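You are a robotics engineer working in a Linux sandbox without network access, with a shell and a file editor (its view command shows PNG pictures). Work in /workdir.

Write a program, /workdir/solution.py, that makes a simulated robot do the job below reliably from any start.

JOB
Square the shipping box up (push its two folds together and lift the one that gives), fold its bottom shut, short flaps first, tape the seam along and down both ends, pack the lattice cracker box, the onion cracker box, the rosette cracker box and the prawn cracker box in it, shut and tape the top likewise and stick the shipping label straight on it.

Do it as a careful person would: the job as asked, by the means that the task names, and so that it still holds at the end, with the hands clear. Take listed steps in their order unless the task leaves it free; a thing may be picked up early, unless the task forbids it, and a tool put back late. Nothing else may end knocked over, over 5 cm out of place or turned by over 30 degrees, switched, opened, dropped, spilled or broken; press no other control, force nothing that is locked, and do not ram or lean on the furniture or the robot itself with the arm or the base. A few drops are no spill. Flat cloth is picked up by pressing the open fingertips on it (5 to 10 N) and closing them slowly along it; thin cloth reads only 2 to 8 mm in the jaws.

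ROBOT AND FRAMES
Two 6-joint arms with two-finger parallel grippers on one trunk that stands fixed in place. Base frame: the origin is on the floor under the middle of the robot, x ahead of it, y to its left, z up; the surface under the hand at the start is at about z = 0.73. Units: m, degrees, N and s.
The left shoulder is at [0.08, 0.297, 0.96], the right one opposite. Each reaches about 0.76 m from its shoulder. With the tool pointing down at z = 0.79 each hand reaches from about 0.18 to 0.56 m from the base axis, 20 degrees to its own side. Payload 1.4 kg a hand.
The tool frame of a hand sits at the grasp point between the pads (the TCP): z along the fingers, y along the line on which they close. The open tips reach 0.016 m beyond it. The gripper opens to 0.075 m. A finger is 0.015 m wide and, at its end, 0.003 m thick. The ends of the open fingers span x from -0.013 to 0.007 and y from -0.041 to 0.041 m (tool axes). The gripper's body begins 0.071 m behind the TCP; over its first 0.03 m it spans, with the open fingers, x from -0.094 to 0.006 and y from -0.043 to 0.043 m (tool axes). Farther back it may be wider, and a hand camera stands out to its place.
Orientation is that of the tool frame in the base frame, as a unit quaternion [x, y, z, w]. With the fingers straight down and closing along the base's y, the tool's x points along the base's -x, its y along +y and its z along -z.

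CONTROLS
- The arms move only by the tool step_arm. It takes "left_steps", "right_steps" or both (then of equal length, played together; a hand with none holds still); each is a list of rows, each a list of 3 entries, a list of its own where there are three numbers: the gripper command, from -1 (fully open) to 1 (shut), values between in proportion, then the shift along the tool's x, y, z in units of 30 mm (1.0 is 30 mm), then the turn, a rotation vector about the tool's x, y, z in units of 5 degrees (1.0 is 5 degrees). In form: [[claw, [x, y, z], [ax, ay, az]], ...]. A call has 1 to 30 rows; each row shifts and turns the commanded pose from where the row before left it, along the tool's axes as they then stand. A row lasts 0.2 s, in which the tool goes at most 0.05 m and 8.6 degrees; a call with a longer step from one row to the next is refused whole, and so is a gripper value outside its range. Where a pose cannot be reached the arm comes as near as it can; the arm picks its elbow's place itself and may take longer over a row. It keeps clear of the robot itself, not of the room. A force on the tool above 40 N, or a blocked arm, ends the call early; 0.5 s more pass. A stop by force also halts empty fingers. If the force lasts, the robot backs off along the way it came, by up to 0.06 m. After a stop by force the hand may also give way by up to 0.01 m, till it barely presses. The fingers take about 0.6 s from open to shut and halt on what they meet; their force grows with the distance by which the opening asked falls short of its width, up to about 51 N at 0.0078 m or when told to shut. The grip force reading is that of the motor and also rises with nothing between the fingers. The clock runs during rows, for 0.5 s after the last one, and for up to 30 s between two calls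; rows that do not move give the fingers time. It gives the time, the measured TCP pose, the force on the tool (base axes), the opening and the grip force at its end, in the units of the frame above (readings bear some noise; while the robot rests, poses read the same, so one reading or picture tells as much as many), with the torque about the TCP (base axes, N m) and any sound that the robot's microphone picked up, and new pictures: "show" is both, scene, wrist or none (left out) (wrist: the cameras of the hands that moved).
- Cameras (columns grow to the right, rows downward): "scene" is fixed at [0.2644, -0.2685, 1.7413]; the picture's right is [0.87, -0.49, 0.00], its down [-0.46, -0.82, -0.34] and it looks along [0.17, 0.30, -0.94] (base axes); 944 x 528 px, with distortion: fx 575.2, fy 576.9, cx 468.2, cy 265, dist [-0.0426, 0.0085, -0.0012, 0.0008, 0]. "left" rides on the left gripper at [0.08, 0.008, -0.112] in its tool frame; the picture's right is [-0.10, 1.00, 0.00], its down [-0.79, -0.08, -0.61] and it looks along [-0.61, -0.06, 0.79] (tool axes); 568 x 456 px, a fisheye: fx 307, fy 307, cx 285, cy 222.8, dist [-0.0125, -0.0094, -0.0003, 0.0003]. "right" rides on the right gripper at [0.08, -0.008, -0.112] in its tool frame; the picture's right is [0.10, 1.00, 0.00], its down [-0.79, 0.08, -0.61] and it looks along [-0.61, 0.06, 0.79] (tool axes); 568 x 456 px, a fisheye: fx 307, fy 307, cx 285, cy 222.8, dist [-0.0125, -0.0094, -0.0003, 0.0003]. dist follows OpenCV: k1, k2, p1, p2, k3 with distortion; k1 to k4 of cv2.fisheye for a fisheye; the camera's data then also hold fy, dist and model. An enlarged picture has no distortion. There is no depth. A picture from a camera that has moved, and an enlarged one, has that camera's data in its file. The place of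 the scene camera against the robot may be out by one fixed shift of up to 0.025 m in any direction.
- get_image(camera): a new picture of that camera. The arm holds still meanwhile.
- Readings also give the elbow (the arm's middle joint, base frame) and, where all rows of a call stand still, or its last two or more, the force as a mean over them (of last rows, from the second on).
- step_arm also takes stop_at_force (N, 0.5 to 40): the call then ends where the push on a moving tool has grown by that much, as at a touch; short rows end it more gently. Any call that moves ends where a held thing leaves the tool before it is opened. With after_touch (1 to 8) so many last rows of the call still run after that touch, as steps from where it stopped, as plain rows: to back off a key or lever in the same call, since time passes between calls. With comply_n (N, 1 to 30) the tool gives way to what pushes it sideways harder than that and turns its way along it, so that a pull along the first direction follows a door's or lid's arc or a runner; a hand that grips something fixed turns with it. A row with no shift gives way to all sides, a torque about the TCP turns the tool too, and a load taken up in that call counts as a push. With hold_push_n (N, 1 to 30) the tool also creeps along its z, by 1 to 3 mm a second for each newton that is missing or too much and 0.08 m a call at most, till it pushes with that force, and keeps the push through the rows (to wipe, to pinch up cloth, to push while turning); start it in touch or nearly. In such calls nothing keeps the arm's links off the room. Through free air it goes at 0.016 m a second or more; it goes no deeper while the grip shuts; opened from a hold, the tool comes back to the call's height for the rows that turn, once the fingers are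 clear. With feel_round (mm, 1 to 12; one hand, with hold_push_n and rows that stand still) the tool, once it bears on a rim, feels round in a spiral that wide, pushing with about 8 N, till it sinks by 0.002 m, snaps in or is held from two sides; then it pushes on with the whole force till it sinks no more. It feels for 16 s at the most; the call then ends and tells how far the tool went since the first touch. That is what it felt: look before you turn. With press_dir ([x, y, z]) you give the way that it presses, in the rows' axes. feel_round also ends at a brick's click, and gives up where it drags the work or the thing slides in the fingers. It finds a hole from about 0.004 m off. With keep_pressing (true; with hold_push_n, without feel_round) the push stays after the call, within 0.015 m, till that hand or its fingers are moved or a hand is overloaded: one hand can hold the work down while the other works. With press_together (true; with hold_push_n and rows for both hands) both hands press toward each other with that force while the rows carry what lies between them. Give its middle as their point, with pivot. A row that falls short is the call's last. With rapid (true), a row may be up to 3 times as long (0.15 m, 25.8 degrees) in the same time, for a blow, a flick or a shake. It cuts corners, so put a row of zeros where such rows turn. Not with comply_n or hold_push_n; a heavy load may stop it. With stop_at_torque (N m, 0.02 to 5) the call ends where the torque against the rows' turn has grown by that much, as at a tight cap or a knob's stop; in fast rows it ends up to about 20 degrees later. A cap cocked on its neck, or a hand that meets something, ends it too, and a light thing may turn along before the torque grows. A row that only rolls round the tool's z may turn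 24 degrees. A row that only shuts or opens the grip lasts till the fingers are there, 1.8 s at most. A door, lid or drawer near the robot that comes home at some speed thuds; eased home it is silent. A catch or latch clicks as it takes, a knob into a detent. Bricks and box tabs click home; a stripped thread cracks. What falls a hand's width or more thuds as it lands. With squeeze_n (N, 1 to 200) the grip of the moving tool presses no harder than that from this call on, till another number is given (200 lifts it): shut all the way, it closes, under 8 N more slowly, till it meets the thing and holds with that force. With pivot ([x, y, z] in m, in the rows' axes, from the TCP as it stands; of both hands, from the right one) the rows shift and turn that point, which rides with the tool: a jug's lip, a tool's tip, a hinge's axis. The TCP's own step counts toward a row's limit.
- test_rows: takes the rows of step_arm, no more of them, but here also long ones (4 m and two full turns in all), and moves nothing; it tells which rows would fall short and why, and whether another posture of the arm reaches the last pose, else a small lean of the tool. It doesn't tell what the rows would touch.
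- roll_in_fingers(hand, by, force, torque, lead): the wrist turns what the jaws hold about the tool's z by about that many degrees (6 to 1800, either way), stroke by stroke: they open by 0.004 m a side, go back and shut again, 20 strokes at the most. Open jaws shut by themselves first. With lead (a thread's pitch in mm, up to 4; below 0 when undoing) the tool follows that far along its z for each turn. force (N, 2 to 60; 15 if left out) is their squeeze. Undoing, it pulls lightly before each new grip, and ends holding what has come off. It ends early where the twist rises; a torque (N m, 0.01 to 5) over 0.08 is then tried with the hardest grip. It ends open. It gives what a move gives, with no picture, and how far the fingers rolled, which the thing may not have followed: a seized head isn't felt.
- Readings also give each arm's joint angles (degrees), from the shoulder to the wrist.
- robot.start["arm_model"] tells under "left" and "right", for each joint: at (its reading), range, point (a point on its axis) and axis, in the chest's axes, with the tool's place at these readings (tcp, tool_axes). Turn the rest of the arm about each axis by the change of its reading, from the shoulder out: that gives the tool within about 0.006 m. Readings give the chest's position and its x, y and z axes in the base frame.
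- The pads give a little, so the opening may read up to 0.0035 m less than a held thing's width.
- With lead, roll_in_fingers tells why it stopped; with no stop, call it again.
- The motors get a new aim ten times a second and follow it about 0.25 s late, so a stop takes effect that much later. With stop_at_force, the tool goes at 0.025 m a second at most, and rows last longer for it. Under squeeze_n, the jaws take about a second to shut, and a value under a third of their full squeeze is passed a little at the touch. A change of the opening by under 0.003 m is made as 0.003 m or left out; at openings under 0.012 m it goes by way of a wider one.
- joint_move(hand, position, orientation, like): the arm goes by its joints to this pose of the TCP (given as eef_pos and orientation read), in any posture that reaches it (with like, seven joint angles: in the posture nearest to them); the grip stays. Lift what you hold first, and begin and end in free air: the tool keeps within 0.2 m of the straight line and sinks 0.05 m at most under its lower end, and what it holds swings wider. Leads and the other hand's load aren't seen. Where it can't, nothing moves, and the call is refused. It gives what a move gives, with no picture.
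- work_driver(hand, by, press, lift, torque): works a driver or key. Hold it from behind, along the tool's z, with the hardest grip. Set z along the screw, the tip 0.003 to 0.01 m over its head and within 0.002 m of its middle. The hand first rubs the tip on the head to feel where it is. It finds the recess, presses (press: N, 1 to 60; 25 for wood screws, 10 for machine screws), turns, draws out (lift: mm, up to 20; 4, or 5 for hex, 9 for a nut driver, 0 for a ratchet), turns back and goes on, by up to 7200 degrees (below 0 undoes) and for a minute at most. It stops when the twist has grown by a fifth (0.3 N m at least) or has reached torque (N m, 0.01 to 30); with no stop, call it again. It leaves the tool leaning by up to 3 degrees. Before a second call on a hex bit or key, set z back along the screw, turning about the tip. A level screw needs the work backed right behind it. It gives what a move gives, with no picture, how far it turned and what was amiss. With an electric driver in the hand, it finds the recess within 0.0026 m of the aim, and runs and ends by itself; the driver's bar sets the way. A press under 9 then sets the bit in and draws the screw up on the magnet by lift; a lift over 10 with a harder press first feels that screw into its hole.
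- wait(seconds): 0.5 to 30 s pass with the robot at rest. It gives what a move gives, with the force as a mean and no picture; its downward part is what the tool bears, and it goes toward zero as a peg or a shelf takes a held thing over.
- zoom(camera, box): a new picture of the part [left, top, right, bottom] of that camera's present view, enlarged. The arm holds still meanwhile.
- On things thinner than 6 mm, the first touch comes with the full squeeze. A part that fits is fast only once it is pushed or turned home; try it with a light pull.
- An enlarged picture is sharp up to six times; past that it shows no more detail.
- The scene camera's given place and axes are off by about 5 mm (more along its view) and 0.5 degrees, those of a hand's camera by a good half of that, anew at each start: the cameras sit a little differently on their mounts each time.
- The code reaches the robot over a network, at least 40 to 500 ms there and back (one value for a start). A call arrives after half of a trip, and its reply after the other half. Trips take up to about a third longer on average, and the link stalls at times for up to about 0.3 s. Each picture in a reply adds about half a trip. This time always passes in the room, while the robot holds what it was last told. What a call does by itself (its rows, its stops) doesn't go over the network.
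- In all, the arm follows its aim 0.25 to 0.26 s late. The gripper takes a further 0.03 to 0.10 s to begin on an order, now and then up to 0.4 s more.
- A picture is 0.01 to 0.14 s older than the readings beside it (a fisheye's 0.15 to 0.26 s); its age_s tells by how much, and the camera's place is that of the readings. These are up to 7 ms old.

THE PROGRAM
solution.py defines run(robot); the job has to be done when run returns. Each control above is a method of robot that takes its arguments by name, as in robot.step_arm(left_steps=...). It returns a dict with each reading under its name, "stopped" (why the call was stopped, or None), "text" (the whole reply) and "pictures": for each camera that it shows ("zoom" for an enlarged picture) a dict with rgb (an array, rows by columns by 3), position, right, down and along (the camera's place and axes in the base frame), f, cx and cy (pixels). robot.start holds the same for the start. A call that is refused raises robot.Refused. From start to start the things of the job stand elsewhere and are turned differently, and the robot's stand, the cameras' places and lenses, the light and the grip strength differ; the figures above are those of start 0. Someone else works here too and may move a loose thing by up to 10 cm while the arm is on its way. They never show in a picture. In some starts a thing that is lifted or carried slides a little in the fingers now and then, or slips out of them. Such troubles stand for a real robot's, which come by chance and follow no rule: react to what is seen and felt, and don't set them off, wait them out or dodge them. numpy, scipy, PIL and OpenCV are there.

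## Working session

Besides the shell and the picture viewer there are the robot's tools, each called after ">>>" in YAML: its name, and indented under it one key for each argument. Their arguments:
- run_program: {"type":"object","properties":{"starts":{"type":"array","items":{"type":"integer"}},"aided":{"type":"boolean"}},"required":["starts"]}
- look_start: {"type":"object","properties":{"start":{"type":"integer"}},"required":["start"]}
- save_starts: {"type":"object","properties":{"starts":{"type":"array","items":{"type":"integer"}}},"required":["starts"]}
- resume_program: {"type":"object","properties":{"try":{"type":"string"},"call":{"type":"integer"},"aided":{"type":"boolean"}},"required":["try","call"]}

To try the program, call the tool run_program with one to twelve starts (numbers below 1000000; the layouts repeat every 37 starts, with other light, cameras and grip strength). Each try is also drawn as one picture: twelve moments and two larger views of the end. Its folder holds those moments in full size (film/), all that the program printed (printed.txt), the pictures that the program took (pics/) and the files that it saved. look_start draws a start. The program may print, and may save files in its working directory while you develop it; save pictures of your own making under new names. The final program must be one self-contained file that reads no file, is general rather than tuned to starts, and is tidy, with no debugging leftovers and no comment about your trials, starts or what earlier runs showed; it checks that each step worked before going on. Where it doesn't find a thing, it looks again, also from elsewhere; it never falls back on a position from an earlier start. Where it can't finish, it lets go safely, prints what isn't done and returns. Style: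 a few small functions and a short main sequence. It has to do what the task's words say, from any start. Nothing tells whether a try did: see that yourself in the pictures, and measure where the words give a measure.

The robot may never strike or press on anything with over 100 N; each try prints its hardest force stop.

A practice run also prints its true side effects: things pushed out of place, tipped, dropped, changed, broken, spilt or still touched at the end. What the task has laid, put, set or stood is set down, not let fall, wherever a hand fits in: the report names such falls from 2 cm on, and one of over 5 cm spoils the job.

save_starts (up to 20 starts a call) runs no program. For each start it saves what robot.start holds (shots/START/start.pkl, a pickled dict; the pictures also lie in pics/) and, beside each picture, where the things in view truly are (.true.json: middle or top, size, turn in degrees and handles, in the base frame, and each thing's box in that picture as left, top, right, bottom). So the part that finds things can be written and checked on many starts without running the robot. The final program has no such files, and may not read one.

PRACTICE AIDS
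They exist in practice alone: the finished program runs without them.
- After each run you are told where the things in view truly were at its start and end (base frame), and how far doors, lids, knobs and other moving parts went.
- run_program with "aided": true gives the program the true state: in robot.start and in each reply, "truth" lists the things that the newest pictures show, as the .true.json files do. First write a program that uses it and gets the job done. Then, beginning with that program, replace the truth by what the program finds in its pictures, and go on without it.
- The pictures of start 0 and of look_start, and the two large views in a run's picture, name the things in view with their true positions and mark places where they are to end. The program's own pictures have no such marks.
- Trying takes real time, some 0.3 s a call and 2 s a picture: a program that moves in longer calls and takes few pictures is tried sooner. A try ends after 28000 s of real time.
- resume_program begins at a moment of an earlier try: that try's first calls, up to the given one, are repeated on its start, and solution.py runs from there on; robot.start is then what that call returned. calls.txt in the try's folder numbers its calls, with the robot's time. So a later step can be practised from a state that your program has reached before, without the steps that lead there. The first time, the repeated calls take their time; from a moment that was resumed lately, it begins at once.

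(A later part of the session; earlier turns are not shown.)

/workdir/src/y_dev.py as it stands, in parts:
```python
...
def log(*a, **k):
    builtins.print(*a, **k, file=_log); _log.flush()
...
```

>>> run_program:
  starts: [6,9,18,21,22,23,28,31,34,36]
  aided: true

```text
start 6: the program ran to its end; ended at 1627 s after 1000 calls; force stops 1, the hardest at 41 N; side effects: order rosette on the floor; picture: runs/122_start6/film.png
truly, at the start (base frame, m): lattice cracker box middle [0.333, 0.018, 0.749], turned -116.0 degrees; shipping box inside top [0.32, -0.213, 0.813], turned -164.0 degrees; onion cracker box middle [0.468, 0.074, 0.749], turned -124.0 degrees; rosette cracker box middle [0.457, -0.051, 0.749], turned -135.0 degrees; prawn cracker box middle [0.656, -0.026, 0.749], turned 165.0 degrees; shipping label middle [0.562, -0.119, 0.805], turned -130.0 degrees; shipping box left top flap middle [0.385, -0.332, 0.738], turned to 0.0 degrees (shut 90.0, open 0.0); shipping box left wall middle [0.361, -0.247, 0.738], turned to 2.0 degrees (shut 90.0, open 0.0); shipping box front top flap middle [0.357, -0.344, 0.732], turned to 0.0 degrees (shut 90.0, open 0.0); shipping box left bottom flap middle [0.338, -0.163, 0.738], turned to 0.0 degrees (shut 90.0, open 0.0); shipping box front bottom flap middle [0.308, -0.168, 0.732], turned to 0.0 degrees (shut 90.0, open 0.0); shipping box back wall middle [0.178, -0.299, 0.741], turned to 178.0 degrees (shut 90.0, open 0.0); shipping box back top flap middle [0.203, -0.387, 0.741], turned to 0.0 degrees (shut 90.0, open 0.0); shipping box back bottom flap middle [0.154, -0.211, 0.741], turned to 0.0 degrees (shut 90.0, open 0.0); shipping box right bottom flap middle [0.126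, -0.223, 0.735], turned to -0.0 degrees (shut 90.0, open 0.0); label feeder middle [0.582, -0.136, 0.767], turned -130.0 degrees
truly, at the end (base frame, m): shipping box middle [0.282, -0.044, 0.782], turned 93.0 degrees; lattice cracker box middle [0.566, 0.231, 0.749], turned -43.0 degrees; shipping box inside top [0.364, -0.041, 0.738], turned 93.0 degrees; onion cracker box middle [0.65, 0.146, 0.749], turned -49.0 degrees; prawn cracker box middle [0.656, -0.026, 0.749], turned 165.0 degrees; shipping label middle [0.563, -0.119, 0.805], turned -130.0 degrees; shipping box left top flap middle [0.369, -0.155, 0.87], turned to -0.2 degrees (shut 90.0, open 0.0); shipping box left wall middle [0.369, -0.155, 0.782], turned to 92.0 degrees (shut 90.0, open 0.0); shipping box right top flap middle [0.359, 0.068, 0.87], turned to -0.0 degrees (shut 90.0, open 0.0); leaflet middle [0.472, -0.601, 0.863], turned -136.0 degrees; red tape gun middle [0.039, -0.526, 0.759], turned -16.0 degrees; shipping box front top flap middle [0.283, -0.044, 0.874], turned to 0.4 degrees (shut 90.0, open 0.0); shipping box left bottom flap middle [0.369, -0.115, 0.736], turned to 89.9 degrees (shut 90.0, open 0.0); shipping box right wall middle [0.359, 0.068, 0.782], turned to 92.0 degrees (shut 90.0, open 0.0); shipping box back top flap middle [0.447, -0.043, 0.874], turned to -1.2 degrees (shut 90.0, open 0.0); shipping box front bottom flap middle [0.323, -0.042, 0.732], turned to 90.2 degrees (shut 90.0, open 0.0)
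truly, parts that move: shipping box left top flap turns from 90 (shut) to 0 (open) degrees: 0 at the start, -0.3 to 0.4 on the way, -0.2 at the end; shipping box left wall turns from 90 (shut) to 0 (open) degrees: 2 at the start, 2 to 116.9 on the way, 92 at the end; shipping box front top flap turns from 90 (shut) to 0 (open) degrees: 0 at the start, -6.6 to 7 on the way, 0.4 at the end; shipping box left bottom flap turns from 90 (shut) to 0 (open) degrees: 0 at the start, -0.7 to 171.1 on the way, 89.9 at the end; shipping box front bottom flap turns from 90 (shut) to 0 (open) degrees: 0 at the start, -5.1 to 90.3 on the way, 90.2 at the end; shipping box back wall turns from 90 (shut) to 0 (open) degrees: 178 at the start, 63.1 to 178 on the way, 88 at the end; shipping box back top flap turns from 90 (shut) to 0 (open) degrees: 0 at the start, -1.9 to 9.1 on the way, -1.2 at the end; shipping box back bottom flap turns from 90 (shut) to 0 (open) degrees: 0 at the start, -9.3 to 90.3 on the way, 90.1 at the end

start 9: the program ran to its end; ended at 481 s after 339 calls; force stops 0; side effects: none; picture: runs/122_start9/film.png
truly, at the start (base frame, m): lattice cracker box middle [0.551, 0.015, 0.749], turned -160.0 degrees; shipping box inside top [0.417, -0.156, 0.813], turned -108.0 degrees; onion cracker box middle [0.649, 0.267, 0.749], turned 136.0 degrees; rosette cracker box middle [0.613, 0.101, 0.749], turned -60.0 degrees; prawn cracker box middle [0.752, 0.114, 0.749], turned -6.0 degrees; shipping label middle [0.718, -0.053, 0.805], turned -123.0 degrees; shipping box front bottom flap middle [0.373, -0.141, 0.732], turned to 0.0 degrees (shut 90.0, open 0.0); shipping box left bottom flap middle [0.386, -0.114, 0.738], turned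 to 0.0 degrees (shut 90.0, open 0.0); shipping box back bottom flap middle [0.324, -0.293, 0.741], turned to 0.0 degrees (shut 90.0, open 0.0); shipping box left wall middle [0.469, -0.141, 0.738], turned to 2.0 degrees (shut 90.0, open 0.0); shipping box back wall middle [0.411, -0.321, 0.741], turned to 178.0 degrees (shut 90.0, open 0.0); shipping box left top flap middle [0.552, -0.167, 0.738], turned to 0.0 degrees (shut 90.0, open 0.0); shipping box front top flap middle [0.547, -0.197, 0.732], turned to 0.0 degrees (shut 90.0, open 0.0); shipping box back top flap middle [0.498, -0.349, 0.741], turned to 0.0 degrees (shut 90.0, open 0.0); red tape gun middle [0.248, -0.459, 0.759], turned -22.0 degrees
truly, at the end (base frame, m): shipping box middle [0.423, -0.125, 0.861], turned -22.0 degrees; lattice cracker box middle [0.564, 0.046, 0.749], turned -170.0 degrees; shipping box inside top [0.453, -0.049, 0.906], turned -22.0 degrees; onion cracker box middle [0.649, 0.267, 0.749], turned 136.0 degrees; rosette cracker box middle [0.618, 0.105, 0.749], turned -59.0 degrees; prawn cracker box middle [0.752, 0.114, 0.749], turned -6.0 degrees; shipping label middle [0.718, -0.053, 0.805], turned -123.0 degrees; shipping box front bottom flap middle [0.424, -0.124, 0.953], turned to 1.4 degrees (shut 90.0, open 0.0); shipping box front top flap middle [0.422, -0.129, 0.77], turned to -5.7 degrees (shut 90.0, open 0.0); red tape gun middle [0.097, -0.546, 0.759], turned -32.0 degrees; shipping box left bottom flap middle [0.39, -0.026, 0.908], turned to 90.8 degrees (shut 90.0, open 0.0); shipping box left wall middle [0.353, -0.009, 0.861], turned to 87.6 degrees (shut 90.0, open 0.0); shipping box back wall middle [0.49, 0.024, 0.861], turned to 92.4 degrees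 (shut 90.0, open 0.0); shipping box back bottom flap middle [0.478, -0.006, 0.937], turned to 52.5 degrees (shut 90.0, open 0.0); shipping box right bottom flap middle [0.523, -0.075, 0.908], turned to 90.0 degrees (shut 90.0, open 0.0); shipping box left top flap middle [0.352, -0.009, 0.774], turned to -0.8 degrees (shut 90.0, open 0.0)
truly, parts that move: shipping box front bottom flap turns from 90 (shut) to 0 (open) degrees: 0 at the start, -5.6 to 14.6 on the way, 1.4 at the end; shipping box left bottom flap turns from 90 (shut) to 0 (open) degrees: 0 at the start, 0 to 171.9 on the way, 90.8 at the end; shipping box back bottom flap turns from 90 (shut) to 0 (open) degrees: 0 at the start, -7.2 to 90.3 on the way, 52.5 at the end; shipping box left wall turns from 90 (shut) to 0 (open) degrees: 2 at the start, 2 to 108.3 on the way, 87.6 at the end; shipping box back wall turns from 90 (shut) to 0 (open) degrees: 178 at the start, 71.7 to 178 on the way, 92.4 at the end; shipping box left top flap turns from 90 (shut) to 0 (open) degrees: 0 at the start, -1 to 0 on the way, -0.8 at the end; shipping box front top flap turns from 90 (shut) to 0 (open) degrees: 0 at the start, -20 to 2.4 on the way, -5.7 at the end; shipping box back top flap turns from 90 (shut) to 0 (open) degrees: 0 at the start, 0 to 2.9 on the way, 1.3 at the end

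start 18: the program ran to its end; ended at 1430 s after 928 calls; force stops 0; side effects: none; picture: runs/122_start18/film.png
truly, at the start (base frame, m): shipping box middle [0.372, -0.134, 0.732], turned -105.0 degrees; lattice cracker box middle [0.649, 0.049, 0.749], turned 28.0 degrees; shipping box inside top [0.329, -0.123, 0.813], turned -105.0 degrees; onion cracker box middle [0.606, 0.154, 0.749], turned 176.0 degrees; rosette cracker box middle [0.545, -0.001, 0.749], turned -39.0 degrees; prawn cracker box middle [0.719, 0.219, 0.749], turned 163.0 degrees; shipping label middle [0.709, -0.069, 0.805], turned -98.0 degrees; shipping box left wall middle [0.38, -0.105, 0.738], turned to 2.0 degrees (shut 90.0, open 0.0); shipping box back wall middle [0.331, -0.289, 0.741], turned to 178.0 degrees (shut 90.0, open 0.0); shipping box front top flap middle [0.461, -0.158, 0.732], turned to 0.0 degrees (shut 90.0, open 0.0); shipping box left top flap middle [0.464, -0.127, 0.738], turned to 0.0 degrees (shut 90.0, open 0.0); shipping box back top flap middle [0.42, -0.312, 0.741], turned to 0.0 degrees (shut 90.0, open 0.0); shipping box front bottom flap middle [0.284, -0.111, 0.732], turned to 0.0 degrees (shut 90.0, open 0.0); shipping box left bottom flap middle [0.295, -0.083, 0.738], turned to 0.0 degrees (shut 90.0, open 0.0); shipping box back bottom flap middle [0.243, -0.265, 0.741], turned to 0.0 degrees (shut 90.0, open 0.0); red tape gun middle [0.194, -0.438, 0.759], turned -34.0 degrees
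truly, at the end (base frame, m): shipping box middle [0.387, -0.161, 0.861], turned -38.0 degrees; lattice cracker box middle [0.649, 0.049, 0.749], turned 28.0 degrees; shipping box inside top [0.437, -0.096, 0.906], turned -38.0 degrees; onion cracker box middle [0.606, 0.154, 0.749], turned 176.0 degrees; rosette cracker box middle [0.545, -0.001, 0.749], turned -39.0 degrees; prawn cracker box middle [0.719, 0.219, 0.749], turned 163.0 degrees; shipping label middle [0.709, -0.069, 0.805], turned -98.0 degrees; shipping box front bottom flap middle [0.407, -0.135, 0.936], turned to 53.4 degrees (shut 90.0, open 0.0); shipping box left wall middle [0.351, -0.029, 0.861], turned to 87.6 degrees (shut 90.0, open 0.0); red tape gun middle [0.076, -0.546, 0.759], turned -32.0 degrees; shipping box left bottom flap middle [0.382, -0.056, 0.909], turned to 89.4 degrees (shut 90.0, open 0.0); shipping box front top flap middle [0.386, -0.161, 0.77], turned to -0.2 degrees (shut 90.0, open 0.0); shipping box right bottom flap middle [0.497, -0.141, 0.908], turned to 90.0 degrees (shut 90.0, open 0.0); shipping box back bottom flap middle [0.472, -0.061, 0.936], turned to 53.3 degrees (shut 90.0, open 0.0); shipping box left top flap middle [0.351, -0.029, 0.774], turned to -0.5 degrees (shut 90.0, open 0.0); shipping box back wall middle [0.492, -0.036, 0.861], turned to 92.4 degrees (shut 90.0, open 0.0)
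truly, parts that move: shipping box left wall turns from 90 (shut) to 0 (open) degrees: 2 at the start, 2 to 108.9 on the way, 87.6 at the end; shipping box back wall turns from 90 (shut) to 0 (open) degrees: 178 at the start, 71.1 to 178 on the way, 92.4 at the end; shipping box front top flap turns from 90 (shut) to 0 (open) degrees: 0 at the start, -6.6 to 2.3 on the way, -0.2 at the end; shipping box left top flap turns from 90 (shut) to 0 (open) degrees: 0 at the start, -1.1 to 0 on the way, -0.5 at the end; shipping box back top flap turns from 90 (shut) to 0 (open) degrees: 0 at the start, -0.9 to 6 on the way, 1.4 at the end; shipping box front bottom flap turns from 90 (shut) to 0 (open) degrees: 0 at the start, -2.4 to 90.3 on the way, 53.4 at the end; shipping box left bottom flap turns from 90 (shut) to 0 (open) degrees: 0 at the start, -0.9 to 163.7 on the way, 89.4 at the end; shipping box back bottom flap turns from 90 (shut) to 0 (open) degrees: 0 at the start, -5.1 to 90.3 on the way, 53.3 at the end

start 21: the program ran to its end; ended at 1250 s after 818 calls; force stops 0; side effects: none; picture: runs/122_start21/film.png
truly, at the start (base frame, m): shipping box middle [0.404, -0.25, 0.732], turned -133.0 degrees; lattice cracker box middle [0.465, 0.017, 0.749], turned -119.0 degrees; shipping box inside top [0.371, -0.22, 0.813], turned -133.0 degrees; onion cracker box middle [0.59, 0.174, 0.749], turned 155.0 degrees; rosette cracker box middle [0.506, -0.1, 0.749], turned -50.0 degrees; prawn cracker box middle [0.6, -0.002, 0.749], turned -158.0 degrees; shipping label middle [0.681, -0.095, 0.805], turned -144.0 degrees; shipping box left bottom flap middle [0.36, -0.168, 0.738], turned to 0.0 degrees (shut 90.0, open 0.0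); shipping box front bottom flap middle [0.337, -0.188, 0.732], turned to 0.0 degrees (shut 90.0, open 0.0); shipping box left wall middle [0.425, -0.228, 0.738], turned to 2.0 degrees (shut 90.0, open 0.0); shipping box back bottom flap middle [0.229, -0.306, 0.741], turned to 0.0 degrees (shut 90.0, open 0.0); shipping box back wall middle [0.296, -0.367, 0.741], turned to 178.0 degrees (shut 90.0, open 0.0); shipping box left top flap middle [0.489, -0.287, 0.738], turned to 0.0 degrees (shut 90.0, open 0.0); shipping box front top flap middle [0.471, -0.312, 0.732], turned to 0.0 degrees (shut 90.0, open 0.0); shipping box back top flap middle [0.363, -0.429, 0.741], turned to 0.0 degrees (shut 90.0, open 0.0); leaflet middle [0.505, -0.571, 0.863], turned -125.0 degrees
truly, at the end (base frame, m): shipping box middle [0.364, -0.14, 0.782], turned 146.0 degrees; shipping label middle [0.425, -0.047, 0.836], turned -124.0 degrees; red tape gun middle [0.086, -0.528, 0.759], turned -17.0 degrees; shipping box right top flap middle [0.351, -0.035, 0.829], turned to 90.0 degrees (shut 90.0, open 0.0); shipping box right wall middle [0.318, -0.011, 0.782], turned to 91.5 degrees (shut 90.0, open 0.0); leaflet middle [0.505, -0.571, 0.863], turned -125.0 degrees; shipping box back top flap middle [0.436, -0.041, 0.833], turned to 90.3 degrees (shut 90.0, open 0.0)
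truly, parts that move: shipping box left bottom flap turns from 90 (shut) to 0 (open) degrees: 0 at the start, -0.4 to 164.7 on the way, 89.7 at the end; shipping box front bottom flap turns from 90 (shut) to 0 (open) degrees: 0 at the start, -7.3 to 90.3 on the way, 90 at the end; shipping box left wall turns from 90 (shut) to 0 (open) degrees: 2 at the start, 2 to 107.6 on the way, 91.5 at the end; shipping box back bottom flap turns from 90 (shut) to 0 (open) degrees: 0 at the start, -5.8 to 90.3 on the way, 90 at the end; shipping box back wall turns from 90 (shut) to 0 (open) degrees: 178 at the start, 72.4 to 178 on the way, 88.5 at the end; shipping box left top flap turns from 90 (shut) to 0 (open) degrees: 0 at the start, -1.5 to 97.3 on the way, 90 at the end; shipping box front top flap turns from 90 (shut) to 0 (open) degrees: 0 at the start, -5.2 to 90.3 on the way, 90.1 at the end; shipping box back top flap turns from 90 (shut) to 0 (open) degrees: 0 at the start, -2 to 90.3 on the way, 90.3 at the end

start 22: the program ran to its end; ended at 1053 s after 765 calls; force stops 0; side effects: order carton back bottom is still touched; order carton front bottom is still touched; picture: runs/122_start22/film.png
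truly, at the start (base frame, m): shipping box middle [0.422, -0.126, 0.732], turned -110.0 degrees; lattice cracker box middle [0.483, 0.083, 0.749], turned 109.0 degrees; shipping box inside top [0.38, -0.111, 0.813], turned -110.0 degrees; onion cracker box middle [0.65, 0.254, 0.749], turned -69.0 degrees; rosette cracker box middle [0.61, 0.033, 0.749], turned -117.0 degrees; prawn cracker box middle [0.703, 0.107, 0.749], turned 103.0 degrees; shipping label middle [0.696, -0.087, 0.805], turned -138.0 degrees; shipping box back bottom flap middle [0.282, -0.246, 0.741], turned to 0.0 degrees (shut 90.0, open 0.0); shipping box front bottom flap middle [0.336, -0.096, 0.732], turned to 0.0 degrees (shut 90.0, open 0.0); shipping box back wall middle [0.368, -0.277, 0.741], turned to 178.0 degrees (shut 90.0, open 0.0); shipping box left bottom flap middle [0.35, -0.068, 0.738], turned to 0.0 degrees (shut 90.0, open 0.0); shipping box left wall middle [0.432, -0.098, 0.738], turned to 2.0 degrees (shut 90.0, open 0.0); shipping box back top flap middle [0.454, -0.308, 0.741], turned to 0.0 degrees (shut 90.0, open 0.0); shipping box front top flap middle [0.508, -0.157, 0.732], turned to 0.0 degrees (shut 90.0, open 0.0); shipping box left top flap middle [0.514, -0.127, 0.738], turned to 0.0 degrees (shut 90.0, open 0.0); red tape gun middle [0.201, -0.379, 0.759], turned -45.0 degrees
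truly, at the end (base frame, m): shipping box middle [0.407, -0.202, 0.861], turned -42.0 degrees; lattice cracker box middle [0.487, 0.128, 0.749], turned 94.0 degrees; shipping box inside top [0.462, -0.141, 0.906], turned -42.0 degrees; onion cracker box middle [0.65, 0.254, 0.749], turned -69.0 degrees; rosette cracker box middle [0.622, -0.042, 0.749], turned -106.0 degrees; prawn cracker box middle [0.704, 0.106, 0.749], turned 103.0 degrees; shipping label middle [0.696, -0.087, 0.805], turned -138.0 degrees; shipping box left bottom flap middle [0.408, -0.09, 0.908], turned to 90.0 degrees (shut 90.0, open 0.0); shipping box left wall middle [0.377, -0.064, 0.861], turned to 92.0 degrees (shut 90.0, open 0.0); shipping box back bottom flap middle [0.485, -0.107, 0.912], turned to 90.3 degrees (shut 90.0, open 0.0); shipping box front bottom flap middle [0.434, -0.172, 0.912], turned to 90.2 degrees (shut 90.0, open 0.0); shipping box back wall middle [0.513, -0.077, 0.861], turned to 88.0 degrees (shut 90.0, open 0.0); shipping box right bottom flap middle [0.512, -0.188, 0.908], turned to 90.0 degrees (shut 90.0, open 0.0); red tape gun middle [0.078, -0.56, 0.759], turned -42.0 degrees; shipping box left top flap middle [0.377, -0.065, 0.774], turned to 0.6 degrees (shut 90.0, open 0.0); shipping box front top flap middle [0.407, -0.202, 0.77], turned to -0.6 degrees (shut 90.0, open 0.0)
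truly, parts that move: shipping box back bottom flap turns from 90 (shut) to 0 (open) degrees: 0 at the start, -5.1 to 90.3 on the way, 90.3 at the end; shipping box front bottom flap turns from 90 (shut) to 0 (open) degrees: 0 at the start, -3.7 to 90.3 on the way, 90.2 at the end; shipping box back wall turns from 90 (shut) to 0 (open) degrees: 178 at the start, 70.9 to 178 on the way, 88 at the end; shipping box left bottom flap turns from 90 (shut) to 0 (open) degrees: 0 at the start, -0.6 to 167.1 on the way, 90 at the end; shipping box left wall turns from 90 (shut) to 0 (open) degrees: 2 at the start, 2 to 109.1 on the way, 92 at the end; shipping box back top flap turns from 90 (shut) to 0 (open) degrees: 0 at the start, -0.9 to 9.1 on the way, 5.9 at the end; shipping box front top flap turns from 90 (shut) to 0 (open) degrees: 0 at the start, -5.9 to 1.5 on the way, -0.6 at the end; shipping box left top flap turns from 90 (shut) to 0 (open) degrees: 0 at the start, -1.1 to 1.5 on the way, 0.6 at the end

start 23: the program ran to its end; ended at 1785 s after 1082 calls; force stops 0; side effects: none; picture: runs/122_start23/film.png
truly, at the start (base frame, m): shipping box middle [0.362, -0.204, 0.732], turned -135.0 degrees; lattice cracker box middle [0.407, 0.047, 0.749], turned -123.0 degrees; shipping box inside top [0.33, -0.172, 0.813], turned -135.0 degrees; onion cracker box middle [0.547, 0.154, 0.749], turned -124.0 degrees; rosette cracker box middle [0.486, -0.069, 0.749], turned -123.0 degrees; prawn cracker box middle [0.629, 0.055, 0.749], turned 145.0 degrees; shipping label middle [0.627, -0.115, 0.805], turned -135.0 degrees; shipping box left wall middle [0.383, -0.182, 0.738], turned to 2.0 degrees (shut 90.0, open 0.0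); shipping box left bottom flap middle [0.321, -0.121, 0.738], turned to 0.0 degrees (shut 90.0, open 0.0); shipping box front bottom flap middle [0.297, -0.139, 0.732], turned to 0.0 degrees (shut 90.0, open 0.0); shipping box left top flap middle [0.445, -0.244, 0.738], turned to 0.0 degrees (shut 90.0, open 0.0); shipping box front top flap middle [0.427, -0.268, 0.732], turned to 0.0 degrees (shut 90.0, open 0.0); shipping box back wall middle [0.249, -0.317, 0.741], turned to 178.0 degrees (shut 90.0, open 0.0); shipping box back bottom flap middle [0.184, -0.252, 0.741], turned to 0.0 degrees (shut 90.0, open 0.0); shipping box back top flap middle [0.313, -0.381, 0.741], turned to 0.0 degrees (shut 90.0, open 0.0); label feeder middle [0.646, -0.134, 0.767], turned -135.0 degrees
truly, at the end (base frame, m): shipping box middle [0.383, -0.197, 0.782], turned 138.0 degrees; shipping label middle [0.457, -0.119, 0.836], turned -131.0 degrees; red tape gun middle [0.099, -0.521, 0.759], turned -11.0 degrees
truly, parts that move: shipping box left wall turns from 90 (shut) to 0 (open) degrees: 2 at the start, 2 to 110.9 on the way, 91.6 at the end; shipping box left bottom flap turns from 90 (shut) to 0 (open) degrees: 0 at the start, 0 to 152.2 on the way, 89.7 at the end; shipping box front bottom flap turns from 90 (shut) to 0 (open) degrees: 0 at the start, -6.3 to 90.3 on the way, 90 at the end; shipping box left top flap turns from 90 (shut) to 0 (open) degrees: 0 at the start, -1.4 to 96.1 on the way, 89.7 at the end; shipping box front top flap turns from 90 (shut) to 0 (open) degrees: 0 at the start, -5.2 to 90.3 on the way, 90 at the end; shipping box back wall turns from 90 (shut) to 0 (open) degrees: 178 at the start, 69.1 to 178 on the way, 88.4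 at the end; shipping box back bottom flap turns from 90 (shut) to 0 (open) degrees: 0 at the start, -8.3 to 90.3 on the way, 90 at the end; shipping box back top flap turns from 90 (shut) to 0 (open) degrees: 0 at the start, -2.9 to 90 on the way, 90 at the end

start 28: the program ran to its end; ended at 1287 s after 808 calls; force stops 1, the hardest at 40 N; side effects: none; picture: runs/122_start28/film.png
truly, at the start (base frame, m): lattice cracker box middle [0.485, -0.002, 0.749], turned -139.0 degrees; shipping box inside top [0.452, -0.198, 0.813], turned -157.0 degrees; onion cracker box middle [0.581, 0.117, 0.749], turned 26.0 degrees; rosette cracker box middle [0.609, -0.083, 0.749], turned -133.0 degrees; prawn cracker box middle [0.712, 0.082, 0.749], turned 128.0 degrees; shipping label middle [0.719, -0.138, 0.805], turned -101.0 degrees; shipping box back wall middle [0.322, -0.301, 0.741], turned to 178.0 degrees (shut 90.0, open 0.0); shipping box back bottom flap middle [0.287, -0.217, 0.741], turned to 0.0 degrees (shut 90.0, open 0.0); shipping box back top flap middle [0.358, -0.385, 0.741], turned to 0.0 degrees (shut 90.0, open 0.0); shipping box right bottom flap middle [0.26, -0.232, 0.735], turned to -0.0 degrees (shut 90.0, open 0.0); shipping box left wall middle [0.497, -0.227, 0.738], turned to 2.0 degrees (shut 90.0, open 0.0); shipping box front bottom flap middle [0.434, -0.155, 0.732], turned to 0.0 degrees (shut 90.0, open 0.0); shipping box left bottom flap middle [0.463, -0.147, 0.738], turned to 0.0 degrees (shut 90.0, open 0.0); shipping box front top flap middle [0.505, -0.323, 0.732], turned to 0.0 degrees (shut 90.0, open 0.0); shipping box left top flap middle [0.531, -0.308, 0.738], turned to 0.0 degrees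 (shut 90.0, open 0.0); red tape gun middle [0.155, -0.478, 0.759], turned -41.0 degrees
truly, at the end (base frame, m): shipping box middle [0.506, -0.18, 0.895], turned 84.0 degrees; lattice cracker box middle [0.678, 0.207, 0.749], turned 151.0 degrees; shipping box inside top [0.462, -0.176, 0.814], turned 84.0 degrees; rosette cracker box middle [0.666, 0.006, 0.749], turned -152.0 degrees; prawn cracker box middle [0.712, 0.082, 0.749], turned 128.0 degrees; shipping label middle [0.719, -0.138, 0.805], turned -101.0 degrees; shipping box front bottom flap middle [0.456, -0.175, 0.855], turned to 89.8 degrees (shut 90.0, open 0.0); shipping box left bottom flap middle [0.452, -0.249, 0.812], turned to 89.7 degrees (shut 90.0, open 0.0); shipping box left wall middle [0.494, -0.294, 0.814], turned to 91.8 degrees (shut 90.0, open 0.0); shipping box front top flap middle [0.597, -0.19, 0.891], turned to 6.6 degrees (shut 90.0, open 0.0); shipping box back bottom flap middle [0.455, -0.18, 0.772], turned to 89.3 degrees (shut 90.0, open 0.0); shipping box right bottom flap middle [0.467, -0.107, 0.815], turned to 89.7 degrees (shut 90.0, open 0.0); shipping box left top flap middle [0.581, -0.304, 0.814], turned to -0.9 degrees (shut 90.0, open 0.0); shipping box right wall middle [0.518, -0.072, 0.813], turned to 91.8 degrees (shut 90.0, open 0.0); shipping box back wall middle [0.506, -0.186, 0.732], turned to 88.2 degrees (shut 90.0, open 0.0); shipping box right top flap middle [0.605, -0.08, 0.814], turned to -1.0 degrees (shut 90.0, open 0.0)
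truly, parts that move: shipping box back wall turns from 90 (shut) to 0 (open) degrees: 178 at the start, 68.7 to 178 on the way, 88.2 at the end; shipping box back bottom flap turns from 90 (shut) to 0 (open) degrees: 0 at the start, -5.3 to 90.3 on the way, 89.3 at the end; shipping box back top flap turns from 90 (shut) to 0 (open) degrees: 0 at the start, -2.4 to 7.5 on the way, 1.2 at the end; shipping box right bottom flap turns from 90 (shut) to 0 (open) degrees: -0 at the start, -0.1 to 146.6 on the way, 89.7 at the end; shipping box left wall turns from 90 (shut) to 0 (open) degrees: 2 at the start, 2 to 111.3 on the way, 91.8 at the end; shipping box front bottom flap turns from 90 (shut) to 0 (open) degrees: 0 at the start, -3.9 to 90.3 on the way, 89.8 at the end; shipping box left bottom flap turns from 90 (shut) to 0 (open) degrees: 0 at the start, -0.1 to 170.7 on the way, 89.7 at the end; shipping box front top flap turns from 90 (shut) to 0 (open) degrees: 0 at the start, -2.9 to 18 on the way, 6.6 at the end

start 31: the program ran to its end; ended at 1569 s after 983 calls; force stops 3, the hardest at 40 N; side effects: order rosette on the floor; picture: runs/122_start31/film.png
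truly, at the start (base frame, m): shipping box middle [0.318, -0.192, 0.732], turned -131.0 degrees; lattice cracker box middle [0.444, 0.08, 0.749], turned -140.0 degrees; shipping box inside top [0.285, -0.162, 0.813], turned -131.0 degrees; onion cracker box middle [0.452, 0.215, 0.749], turned 143.0 degrees; rosette cracker box middle [0.418, -0.026, 0.749], turned -40.0 degrees; prawn cracker box middle [0.615, 0.13, 0.749], turned 49.0 degrees; shipping label middle [0.554, -0.097, 0.805], turned -130.0 degrees; shipping box left top flap middle [0.404, -0.226, 0.738], turned to 0.0 degrees (shut 90.0, open 0.0); shipping box front top flap middle [0.387, -0.251, 0.732], turned to 0.0 degrees (shut 90.0, open 0.0); shipping box left wall middle [0.338, -0.169, 0.738], turned to 2.0 degrees (shut 90.0, open 0.0); shipping box left bottom flap middle [0.272, -0.112, 0.738], turned to 0.0 degrees (shut 90.0, open 0.0); shipping box front bottom flap middle [0.249, -0.132, 0.732], turned to 0.0 degrees (shut 90.0, open 0.0); shipping box back top flap middle [0.283, -0.372, 0.741], turned to 0.0 degrees (shut 90.0, open 0.0); shipping box back wall middle [0.214, -0.313, 0.741], turned to 178.0 degrees (shut 90.0, open 0.0); label feeder middle [0.574, -0.113, 0.767], turned -130.0 degrees; shipping box right top flap middle [0.26, -0.393, 0.735], turned to -0.0 degrees (shut 90.0, open 0.0)
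truly, at the end (base frame, m): lattice cracker box middle [0.545, 0.303, 0.749], turned -172.0 degrees; shipping box inside top [0.404, 0.116, 0.813], turned -131.0 degrees; onion cracker box middle [0.597, 0.233, 0.749], turned 140.0 degrees; prawn cracker box middle [0.659, 0.198, 0.749], turned 49.0 degrees; shipping label middle [0.648, -0.055, 0.805], turned 172.0 degrees; shipping box back bottom flap middle [0.272, 0.035, 0.798], turned to 0.2 degrees (shut 90.0, open 0.0); shipping box back wall middle [0.342, -0.025, 0.798], turned to 157.2 degrees (shut 90.0, open 0.0); shipping box left bottom flap middle [0.395, 0.172, 0.766], turned to 0.3 degrees (shut 90.0, open 0.0); shipping box right bottom flap middle [0.251, 0.004, 0.763], turned to 0.0 degrees (shut 90.0, open 0.0); shipping box front bottom flap middle [0.368, 0.147, 0.732], turned to 0.0 degrees (shut 90.0, open 0.0); shipping box left wall middle [0.461, 0.116, 0.767], turned to 22.8 degrees (shut 90.0, open 0.0); shipping box right wall middle [0.318, -0.053, 0.763], turned to 22.8 degrees (shut 90.0, open 0.0); shipping box back top flap middle [0.411, -0.084, 0.797], turned to 0.3 degrees (shut 90.0, open 0.0); shipping box left top flap middle [0.528, 0.059, 0.766], turned to 0.4 degrees (shut 90.0, open 0.0); shipping box right top flap middle [0.384, -0.11, 0.763], turned to 0.0 degrees (shut 90.0, open 0.0); shipping box front top flap middle [0.507, 0.028, 0.732], turned to 0.3 degrees (shut 90.0, open 0.0)
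truly, parts that move: shipping box left top flap turns from 90 (shut) to 0 (open) degrees: 0 at the start, -1.1 to 0.5 on the way, 0.4 at the end; shipping box front top flap turns from 90 (shut) to 0 (open) degrees: 0 at the start, -0.1 to 1.3 on the way, 0.3 at the end; shipping box left wall turns from 90 (shut) to 0 (open) degrees: 2 at the start, 2 to 40.3 on the way, 22.8 at the end; shipping box left bottom flap turns from 90 (shut) to 0 (open) degrees: 0 at the start, 0 to 0.4 on the way, 0.3 at the end; shipping box front bottom flap turns from 90 (shut) to 0 (open) degrees: 0 at the start, -0.1 to 0.1 on the way, 0 at the end; shipping box back top flap turns from 90 (shut) to 0 (open) degrees: 0 at the start, 0 to 0.7 on the way, 0.3 at the end; shipping box back wall turns from 90 (shut) to 0 (open) degrees: 178 at the start, 139.7 to 178 on the way, 157.2 at the end; shipping box right top flap turns from 90 (shut) to 0 (open) degrees: -0 at the start, -0.1 to 0.1 on the way, 0 at the end

start 34: the program ran to its end; ended at 687 s after 350 calls; force stops 3, the hardest at 40 N; side effects: none; picture: runs/122_start34/film.png
truly, at the start (base frame, m): lattice cracker box middle [0.489, 0.031, 0.749], turned -35.0 degrees; shipping box inside top [0.453, -0.197, 0.813], turned -151.0 degrees; onion cracker box middle [0.603, 0.109, 0.749], turned 78.0 degrees; rosette cracker box middle [0.587, -0.051, 0.749], turned -133.0 degrees; prawn cracker box middle [0.684, -0.001, 0.749], turned 160.0 degrees; shipping label middle [0.732, -0.115, 0.805], turned -138.0 degrees; shipping box back bottom flap middle [0.291, -0.232, 0.741], turned to 0.0 degrees (shut 90.0, open 0.0); shipping box right bottom flap middle [0.266, -0.25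, 0.735], turned to -0.0 degrees (shut 90.0, open 0.0); shipping box back wall middle [0.334, -0.313, 0.741], turned to 178.0 degrees (shut 90.0, open 0.0); shipping box front bottom flap middle [0.431, -0.156, 0.732], turned to 0.0 degrees (shut 90.0, open 0.0); shipping box left bottom flap middle [0.459, -0.145, 0.738], turned to 0.0 degrees (shut 90.0, open 0.0); shipping box left wall middle [0.501, -0.222, 0.738], turned to 2.0 degrees (shut 90.0, open 0.0); shipping box back top flap middle [0.378, -0.393, 0.741], turned to 0.0 degrees (shut 90.0, open 0.0); shipping box front top flap middle [0.518, -0.316, 0.732], turned to 0.0 degrees (shut 90.0, open 0.0); shipping box left top flap middle [0.543, -0.299, 0.738], turned to 0.0 degrees (shut 90.0, open 0.0); red tape gun middle [0.156, -0.497, 0.759], turned -14.0 degrees
truly, at the end (base frame, m): shipping box middle [0.339, -0.131, 0.861], turned -99.0 degrees; lattice cracker box middle [0.658, 0.199, 0.749], turned 30.0 degrees; shipping box inside top [0.42, -0.143, 0.906], turned -99.0 degrees; onion cracker box middle [0.613, 0.115, 0.749], turned 81.0 degrees; rosette cracker box middle [0.536, 0.08, 0.749], turned -176.0 degrees; prawn cracker box middle [0.684, -0.001, 0.749], turned 160.0 degrees; shipping label middle [0.732, -0.115, 0.805], turned -138.0 degrees; shipping box back bottom flap middle [0.501, -0.162, 0.953], turned to -1.5 degrees (shut 90.0, open 0.0); shipping box left bottom flap middle [0.428, -0.075, 0.904], turned to 95.4 degrees (shut 90.0, open 0.0); red tape gun middle [0.156, -0.497, 0.759], turned -14.0 degrees; shipping box front bottom flap middle [0.338, -0.131, 0.953], turned to -1.3 degrees (shut 90.0, open 0.0); shipping box left wall middle [0.436, -0.036, 0.861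], turned to 87.6 degrees (shut 90.0, open 0.0); shipping box back wall middle [0.499, -0.162, 0.861], turned to 92.4 degrees (shut 90.0, open 0.0); shipping box right wall middle [0.402, -0.257, 0.861], turned to 87.6 degrees (shut 90.0, open 0.0); shipping box right bottom flap middle [0.41, -0.217, 0.905], turned to 94.4 degrees (shut 90.0, open 0.0); shipping box right top flap middle [0.402, -0.257, 0.774], turned to 0.4 degrees (shut 90.0, open 0.0)
truly, parts that move: shipping box back bottom flap turns from 90 (shut) to 0 (open) degrees: 0 at the start, -5.9 to 0.5 on the way, -1.5 at the end; shipping box right bottom flap turns from 90 (shut) to 0 (open) degrees: -0 at the start, -0.1 to 155.7 on the way, 94.4 at the end; shipping box back wall turns from 90 (shut) to 0 (open) degrees: 178 at the start, 71.2 to 178 on the way, 92.4 at the end; shipping box front bottom flap turns from 90 (shut) to 0 (open) degrees: 0 at the start, -3.9 to 0.2 on the way, -1.3 at the end; shipping box left bottom flap turns from 90 (shut) to 0 (open) degrees: 0 at the start, -0.3 to 167.6 on the way, 95.4 at the end; shipping box left wall turns from 90 (shut) to 0 (open) degrees: 2 at the start, 2 to 108.8 on the way, 87.6 at the end; shipping box back top flap turns from 90 (shut) to 0 (open) degrees: 0 at the start, -0.9 to 1.9 on the way, 0.3 at the end; shipping box front top flap turns from 90 (shut) to 0 (open) degrees: 0 at the start, -1.8 to 1 on the way, 0.1 at the end

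start 36: the program ran to its end; ended at 1306 s after 687 calls; force stops 0; side effects: order gun is still touched; picture: runs/122_start36/film.png
truly, at the start (base frame, m): shipping box middle [0.35, -0.179, 0.732], turned -148.0 degrees; lattice cracker box middle [0.422, 0.118, 0.749], turned 161.0 degrees; shipping box inside top [0.326, -0.142, 0.813], turned -148.0 degrees; onion cracker box middle [0.655, 0.15, 0.749], turned -143.0 degrees; rosette cracker box middle [0.457, -0.016, 0.749], turned 134.0 degrees; prawn cracker box middle [0.589, 0.04, 0.749], turned 177.0 degrees; shipping label middle [0.68, -0.017, 0.805], turned -132.0 degrees; shipping box left top flap middle [0.422, -0.237, 0.738], turned to 0.0 degrees (shut 90.0, open 0.0); shipping box left wall middle [0.375, -0.163, 0.738], turned to 2.0 degrees (shut 90.0, open 0.0); shipping box front top flap middle [0.399, -0.256, 0.732], turned to 0.0 degrees (shut 90.0, open 0.0); leaflet middle [0.548, -0.359, 0.863], turned -146.0 degrees; shipping box left bottom flap middle [0.328, -0.089, 0.738], turned to 0.0 degrees (shut 90.0, open 0.0); shipping box front bottom flap middle [0.301, -0.102, 0.732], turned to 0.0 degrees (shut 90.0, open 0.0); shipping box back top flap middle [0.264, -0.342, 0.741], turned to 0.0 degrees (shut 90.0, open 0.0); shipping box back wall middle [0.215, -0.265, 0.741], turned to 178.0 degrees (shut 90.0, open 0.0); shipping box back bottom flap middle [0.166, -0.188, 0.741], turned to 0.0 degrees (shut 90.0, open 0.0)
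truly, at the end (base frame, m): shipping box middle [0.346, 0.06, 0.861], turned -51.0 degrees; lattice cracker box middle [0.616, 0.247, 0.749], turned 150.0 degrees; shipping box inside top [0.41, 0.111, 0.906], turned -51.0 degrees; onion cracker box middle [0.655, 0.15, 0.749], turned -143.0 degrees; rosette cracker box middle [0.564, 0.174, 0.749], turned 151.0 degrees; prawn cracker box middle [0.595, 0.083, 0.749], turned 136.0 degrees; shipping label middle [0.68, -0.017, 0.805], turned -132.0 degrees; red tape gun middle [0.514, -0.09, 1.067], turned 144.0 degrees; shipping box front bottom flap middle [0.371, 0.08, 0.937], turned to 53.1 degrees (shut 90.0, open 0.0); shipping box front top flap middle [0.346, 0.059, 0.77], turned to -1.1 degrees (shut 90.0, open 0.0); shipping box left bottom flap middle [0.366, 0.163, 0.909], turned to 89.2 degrees (shut 90.0, open 0.0); shipping box left wall middle [0.341, 0.196, 0.861], turned to 87.6 degrees (shut 90.0, open 0.0); shipping box right bottom flap middle [0.458, 0.054, 0.904], turned to 95.7 degrees (shut 90.0, open 0.0); shipping box back bottom flap middle [0.452, 0.137, 0.937], turned to 53.0 degrees (shut 90.0, open 0.0); shipping box left top flap middle [0.341, 0.196, 0.774], turned to -0.5 degrees (shut 90.0, open 0.0); shipping box back wall middle [0.477, 0.158, 0.861], turned to 92.4 degrees (shut 90.0, open 0.0)
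truly, parts that move: shipping box left top flap turns from 90 (shut) to 0 (open) degrees: 0 at the start, -0.9 to 0.4 on the way, -0.5 at the end; shipping box left wall turns from 90 (shut) to 0 (open) degrees: 2 at the start, 2 to 108.8 on the way, 87.6 at the end; shipping box front top flap turns from 90 (shut) to 0 (open) degrees: 0 at the start, -7.2 to 2.2 on the way, -1.1 at the end; shipping box left bottom flap turns from 90 (shut) to 0 (open) degrees: 0 at the start, 0 to 166.1 on the way, 89.2 at the end; shipping box front bottom flap turns from 90 (shut) to 0 (open) degrees: 0 at the start, -3.7 to 90.4 on the way, 53.1 at the end; shipping box back top flap turns from 90 (shut) to 0 (open) degrees: 0 at the start, -0.5 to 13.1 on the way, 8.3 at the end; shipping box back wall turns from 90 (shut) to 0 (open) degrees: 178 at the start, 71.2 to 178 on the way, 92.4 at the end; shipping box back bottom flap turns from 90 (shut) to 0 (open) degrees: 0 at the start, -5.2 to 90.3 on the way, 53 at the end
```

```bash
cd /workdir; for s in 6 9 18 21 22 23 28 31 34 36; do echo "-- $s: $(grep -E -o '^== [0-9]+|Trouble: [a-z ]*|EXC.*|DONE' runs/122_start$s/log.txt | sed 's/== //; s/Trouble: the //' | cut -c1-48 | tr '\n' ';')"; done
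```

```text
-- 6: 0;1;flat box would not open unfold;51;101;flat box would not open unfold;151;201;2;3;box is not where it should be fold;53;103;4;5;tape does not run tape;55;104;105;6;7;rosette was not found pack take take;57;
-- 9: 0;1;2;3;4;long flaps are not held down fold;54;box is not where it should be recover locate loo;154;box is not where it should be recover locate loo;254;box is not where it should be recover locate loo;99;DONE;
-- 18: 0;1;2;3;4;5;tape gun could not be taken up tape;55;104;105;tape gun could not be taken up tape;155;204;205;tape gun could not be taken up tape;255;304;305;tape gun could not be taken up tape;355;box is not where it should be recover locate loo;455;
-- 21: 0;1;2;3;4;5;6;7;8;9;10;11;12;13;14;99;DONE;
-- 22: 0;1;2;3;4;5;tape gun could not be taken up tape;55;104;105;tape gun could not be taken up tape;155;box is not where it should be recover locate loo;255;box is not where it should be recover locate loo;355;204;205;tape gun could not be taken up tape;455;
-- 23: 0;1;2;3;4;5;tape does not run tape;55;104;105;6;7;8;9;10;11;12;13;14;99;DONE;
-- 28: 0;1;2;3;4;5;6;7;box is not where it should be pack stow look;57;106;left hand got no grip on the flap turn;56;206;left hand got no grip on the flap turn;156;306;box is not where it should be turn;256;406;box is not where it should be turn;356;
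-- 31: 0;gun was not found make;50;100;1;left hand did not get to where it was sent unfol;51;101;flat box would not open unfold;151;201;2;left hand got no grip on the flap stand;52;102;left hand got no grip on the flap stand;152;
-- 34: 0;1;2;3;left hand did not get to where it was sent fold;53;4;left hand did not get to where it was sent fold;54;104;left hand did not get to where it was sent fold;154;204;left hand did not get to where it was sent fold;254;304;left hand did not get to where it was sent fold;354;
-- 36: 0;1;2;left hand got no grip on the flap stand;52;102;3;4;5;gun was not found tape;55;104;105;gun was not found tape;155;box is not where it should be recover locate loo;255;204;205;tape does not run tape;355;
```

```bash
cd /workdir; cat > dev/g.sh <<'EOF'
#!/bin/bash
# g.sh RUN START "from regex" lines [skip]
grep -m1 -E "$3" -A $4 /workdir/runs/$1_start$2/log.txt | tail -n +${5:-1} | sed -E 's/\[[lr] gap[^]]*\]//g; s/ [lr]-?[0-9]+,-?[0-9]+,-?[0-9]+//g; s/\(row [0-9]+: /(/g; s/ degrees\)/)/g; s/short by //g' | cut -c1-${W:-200}
EOF
chmod +x dev/g.sh; dev/g.sh 122 18 "^== 5" 6; dev/g.sh 122 22 "^== 5" 5;  dev/g.sh 122 36 "^== 5" 6; dev/g.sh 122 34 "^== 3" 22 14
```

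```text
== 5 tape_seam #332 t=577
 #332 take r gun 7 gun 10,-5/1; SHORT 337 r (arm would meet robot's body; 0.003 m and 0.0) SHORT 338 r (arm would meet robot's body; 0.01 m and 0.0) SHORT 339 r (arm would meet robot's body; 0.012 m a
 #344 take r gun 7 gun 10,-5/1; SHORT 349 r (arm would meet robot's body; 0.012 m and 0.0) SHORT 350 r (arm would meet robot's body; 0.012 m and 0.0) gun 10,-4/1; w75 False
 #355 take r gun 7 gun 10,-5/1; SHORT 359 r (arm would meet robot's body; 0.004 m and 0.0) SHORT 360 r (arm would meet robot's body; 0.012 m and 1.0) SHORT 361 r (arm would meet robot's body; 0.011 m 
 #367 take r gun 7 gun 10,-5/1; SHORT 371 r (arm would meet robot's body; 0.004 m and 0.0) SHORT 372 r (arm would meet robot's body; 0.011 m and 0.0) SHORT 373 r (arm would meet robot's body; 0.012 m 
 #378 take r gun 7 gun 9,-5/1; SHORT 382 r (arm would meet robot's body; 0.004 m and 0.0) SHORT 383 r (arm would meet robot's body; 0.01 m and 0.0) SHORT 384 r (arm would meet robot's body; 0.012 m an
 #390 take r gun 7 gun 10,-5/1; SHORT 394 r (arm would meet robot's body; 0.004 m and 0.0) SHORT 395 r (arm would meet robot's body; 0.011 m and 0.0) SHORT 396 r (arm would meet robot's body; 0.012 m 
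== 5 tape_seam #316 t=486
 #316 take r gun 6 gun 6,-4/-0; SHORT 321 r (arm would meet robot's body; 0.012 m and 0.0) SHORT 322 r (arm would meet robot's body; 0.01 m and 0.0) SHORT 323 r (arm would meet robot's body; 0.012 m a
 #329 take r gun 6 gun 7,-4/-0; SHORT 333 r (arm would meet robot's body; 0.007 m and 0.0) SHORT 334 r (arm would meet robot's body; 0.01 m and 0.0) SHORT 335 r (arm would meet robot's body; 0.011 m a
 #341 take r gun 6 gun 7,-4/-0; SHORT 345 r (arm would meet robot's body; 0.004 m and 0.0) SHORT 346 r (arm would meet robot's body; 0.009 m and 0.0) SHORT 347 r (arm would meet robot's body; 0.01 m a
 #353 take r gun 6 gun 6,-4/-0; SHORT 357 r (arm would meet robot's body; 0.003 m and 0.0) SHORT 358 r (arm would meet robot's body; 0.011 m and 0.0) SHORT 359 r (arm would meet robot's body; 0.012 m 
 #365 take r gun 6 gun 7,-4/-0; SHORT 369 r (arm would meet robot's body; 0.011 m and 0.0) SHORT 370 r (arm would meet robot's body; 0.009 m and 0.0) SHORT 371 r (arm would meet robot's body; 0.011 m 
== 52 recover #232 t=475
 #241 locate (0.388,-0.049,-131) mv2 25[3,-4,-1,0] 86/8/11/11/8/44/86/10/8/43/45/18/2 T24[0,-0,0,0] e-11,-1,2/-0 
== 102 stand_up #241 t=488 spot (0.416,-0.064,-70) 15 SHORT 243 l (arm would meet robot's body; 0.006 m and 3.0)
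 #246 stand_up (0.386,-0.048,-131) mv2 25[3,-4,-1,1] 83 T24[0,-0,0,0] e-13,-1,2/-0  SHORT 247 l (arm would meet robot's body; 0.005 m and 1.0) SHORT 248 l (arm would meet robot's body; 0.011 m and 1.0
 #263 stand_up (0.417,-0.072,-71) mv8 41[1,0,-1,1] 76 T39[0,-0,0,1] e-11,-0,-0/-1 
== 3 fold_short_flaps #263 t=533
 #267 take (0.415,-0.073,-72) mv2 41[0,2,-0,-1] 88 T39[0,-0,0,1] e-12,-1,-0/-2  spot (0.380,-0.016,-99) 14
== 4 fold_long_flaps #298 t=535 spot (0.464,-0.124,-40) 20
 #302 Trouble: the left hand did not get to where it was sent fold_long_flaps fold_near_flap take
== 54 recover #302 t=562
 #311 locate (0.428,-0.149,-99) mv1 88[94,93,1,-5] 83/41/29/66/65/15/17/22/10/15/14/19/14 T88[95,94,-1,-] e10,-3,-0/-0 
 #314 locate (0.429,-0.149,-99) mv0 88[94,94,1,-5] 81/64/65/74/75/81/71/75/61/65/78 T88[95,94,-1,-] e10,-3,-0/-1 
== 104 fold_long_flaps #314 t=576 spot (0.464,-0.124,-40) 20
 #318 Trouble: the left hand did not get to where it was sent fold_long_flaps fold_near_flap take
== 154 recover #318 t=603
 #327 locate (0.428,-0.149,-99) mv1 88[94,94,2,-5] 82/17/23/54/62/13/8/18/19/9/21/26/12 T88[95,94,-1,-] e9,-2,-0/-1 
 #330 locate (0.428,-0.149,-99) mv1 88[94,94,1,-4] 82/64/66/74/72/83/72/72/61/63/80 T88[95,94,-1,-] e10,-3,-0/-1 
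```

```bash
cd /workdir; sed -n 338,341p runs/122_start18/calls.txt | cut -c1-400; ls runs/122_start18 | grep -v -E "find_|look_|state_"; ls /tmp/*.pkl /workdir/runs/104*/
```

```text
338 592.9 s step_arm
339 593.9 s step_arm
340 596.1 s step_arm
341 598.2 s step_arm
calls.txt
film
film.png
log.txt
pics
printed.txt
solution.py
/tmp/cal_out.pkl
/tmp/cams.pkl
/tmp/cmds.pkl
/tmp/ims.pkl
/tmp/layouts.pkl
/tmp/room.pkl
/tmp/tones.pkl

/workdir/runs/104_start8/:
calls.txt
film
film.png
pics
printed.txt
probe.pkl
solution.py
```

```bash
cd /workdir; dev/g.sh 122 34 "^== 3" 9 5; dev/g.sh 122 36 "^== 3" 22 12;  W=170 dev/g.sh 122 9 "^== 3" 17 9
```

```text
 #240 look (0.430,-0.128,-99) mv1 87[-1,30,2,-2] 91/31 T86[-0,33,-1,-1] e9,-3,-2/-0 
 #252 look (0.426,-0.141,-100) mv13 86[-2,94,1,-2] 85/87/77/81 T84[-0,156,-2,-1] e10,-5,-0/-1 
 #256 take (0.426,-0.141,-100) mv1 86[-3,88,-1,-2] 87 T84[-0,155,-2,-1] e11,-6,-0/-1 
 #272 look (0.425,-0.158,-99) mv11 92[18,95,-4,-4] 76/58 T92[17,94,-1,-2] e10,-4,-0/-1 
 #282 look (0.428,-0.147,-101) mv3 89[95,95,-4,-2] 84/63/77/79 T88[96,94,-1,-2] e11,-2,-0/-1 
 #286 Trouble: the left hand did not get to where it was sent fold_short_flaps take transit
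== 4 fold_long_flaps #357 t=678 spot (0.380,-0.016,-28) 15
 #365 fold_near (0.366,-0.024,-31) mv5 87[95,91,1,59] 84 T88[88,97,-0,59] e-14,-0,-1/0 
 #396 fold_near (0.388,-0.008,-26) mv27 91[95,91,90,34] 83/77 T92[90,97,90,34] e-13,-2,-0/1 
 #412 fold_long (0.387,-0.009,-27) mv2 91[90,90,90,91] 82/56 T92[90,97,90,90] e-13,-2,-0/1 
== 5 tape_seam #412 t=755
 #412 take r gun 8 gun False; gun False; gun False; gun False;
 #427 Trouble: the gun was not found tape_seam take_gun take
== 55 recover #427 t=806
 #436 locate (0.371,-0.007,-30) mv16 87[90,90,85,86] 62/13/4/6/35/10/12/22/10/5/14/17/8 T88[90,-,53,53] e-12,-2,-0/1 
 #439 locate (0.369,-0.005,-30) mv2 88[91,90,53,53] 64/35/37/46/47/47/59/58/86/86/64 T88[90,-,53,53] e-14,0,-0/0 
== 104 fold_long_flaps #439 t=827 spot (0.380,-0.016,-28) 15
 #443 take (0.369,-0.005,-30) mv1 87[90,86,54,53] 87 T88[90,96,53,53] e-14,-0,-0/1 
 #218 look (0.382,-0.128,-101) mv7 89[17,90,0,-3] 59/53/75/63 T88[20,88,-1,-1] e6,9,-3/1 
 #228 look (0.382,-0.131,-101) mv2 91[30,90,1,-3] 76/33 T90[33,88,-1,-1] e6,7,-3/1 
 #237 look (0.383,-0.126,-102) mv4 89[92,90,-0,-3] 75/67/70/72 T88[95,88,-1,-2] e6,9,-3/1 
 #241 take (0.384,-0.128,-102) mv2 89[94,90,-0,-3] 69 T88[95,88,-1,-2] e7,7,-3/1 
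 #256 fold_shor (0.379,-0.121,-104) mv9 89[95,88,-0,58] 73 T89[91,88,-1,59] e7,8,-1/1 
== 4 fold_long_flaps #256 t=369 spot (0.464,-0.112,-40) 15
 #264 fold_near (0.441,-0.124,-44) mv8 89[95,89,-2,58] 82 T88[91,89,-1,60] e6,11,-0/1 
 #297 fold_near (0.490,-0.052,-23) mv87 88[96,89,92,34] 11/8/68/69 T88[91,88,8,34] e3,10,0/2 
 #312 fold_long (0.493,-0.051,-23) mv3 87[90,90,43,92] 52/52/51/46 T88[91,90,1,90] e5,10,0/1 
 #312 Trouble: the long flaps are not held down fold_long_flaps check
```

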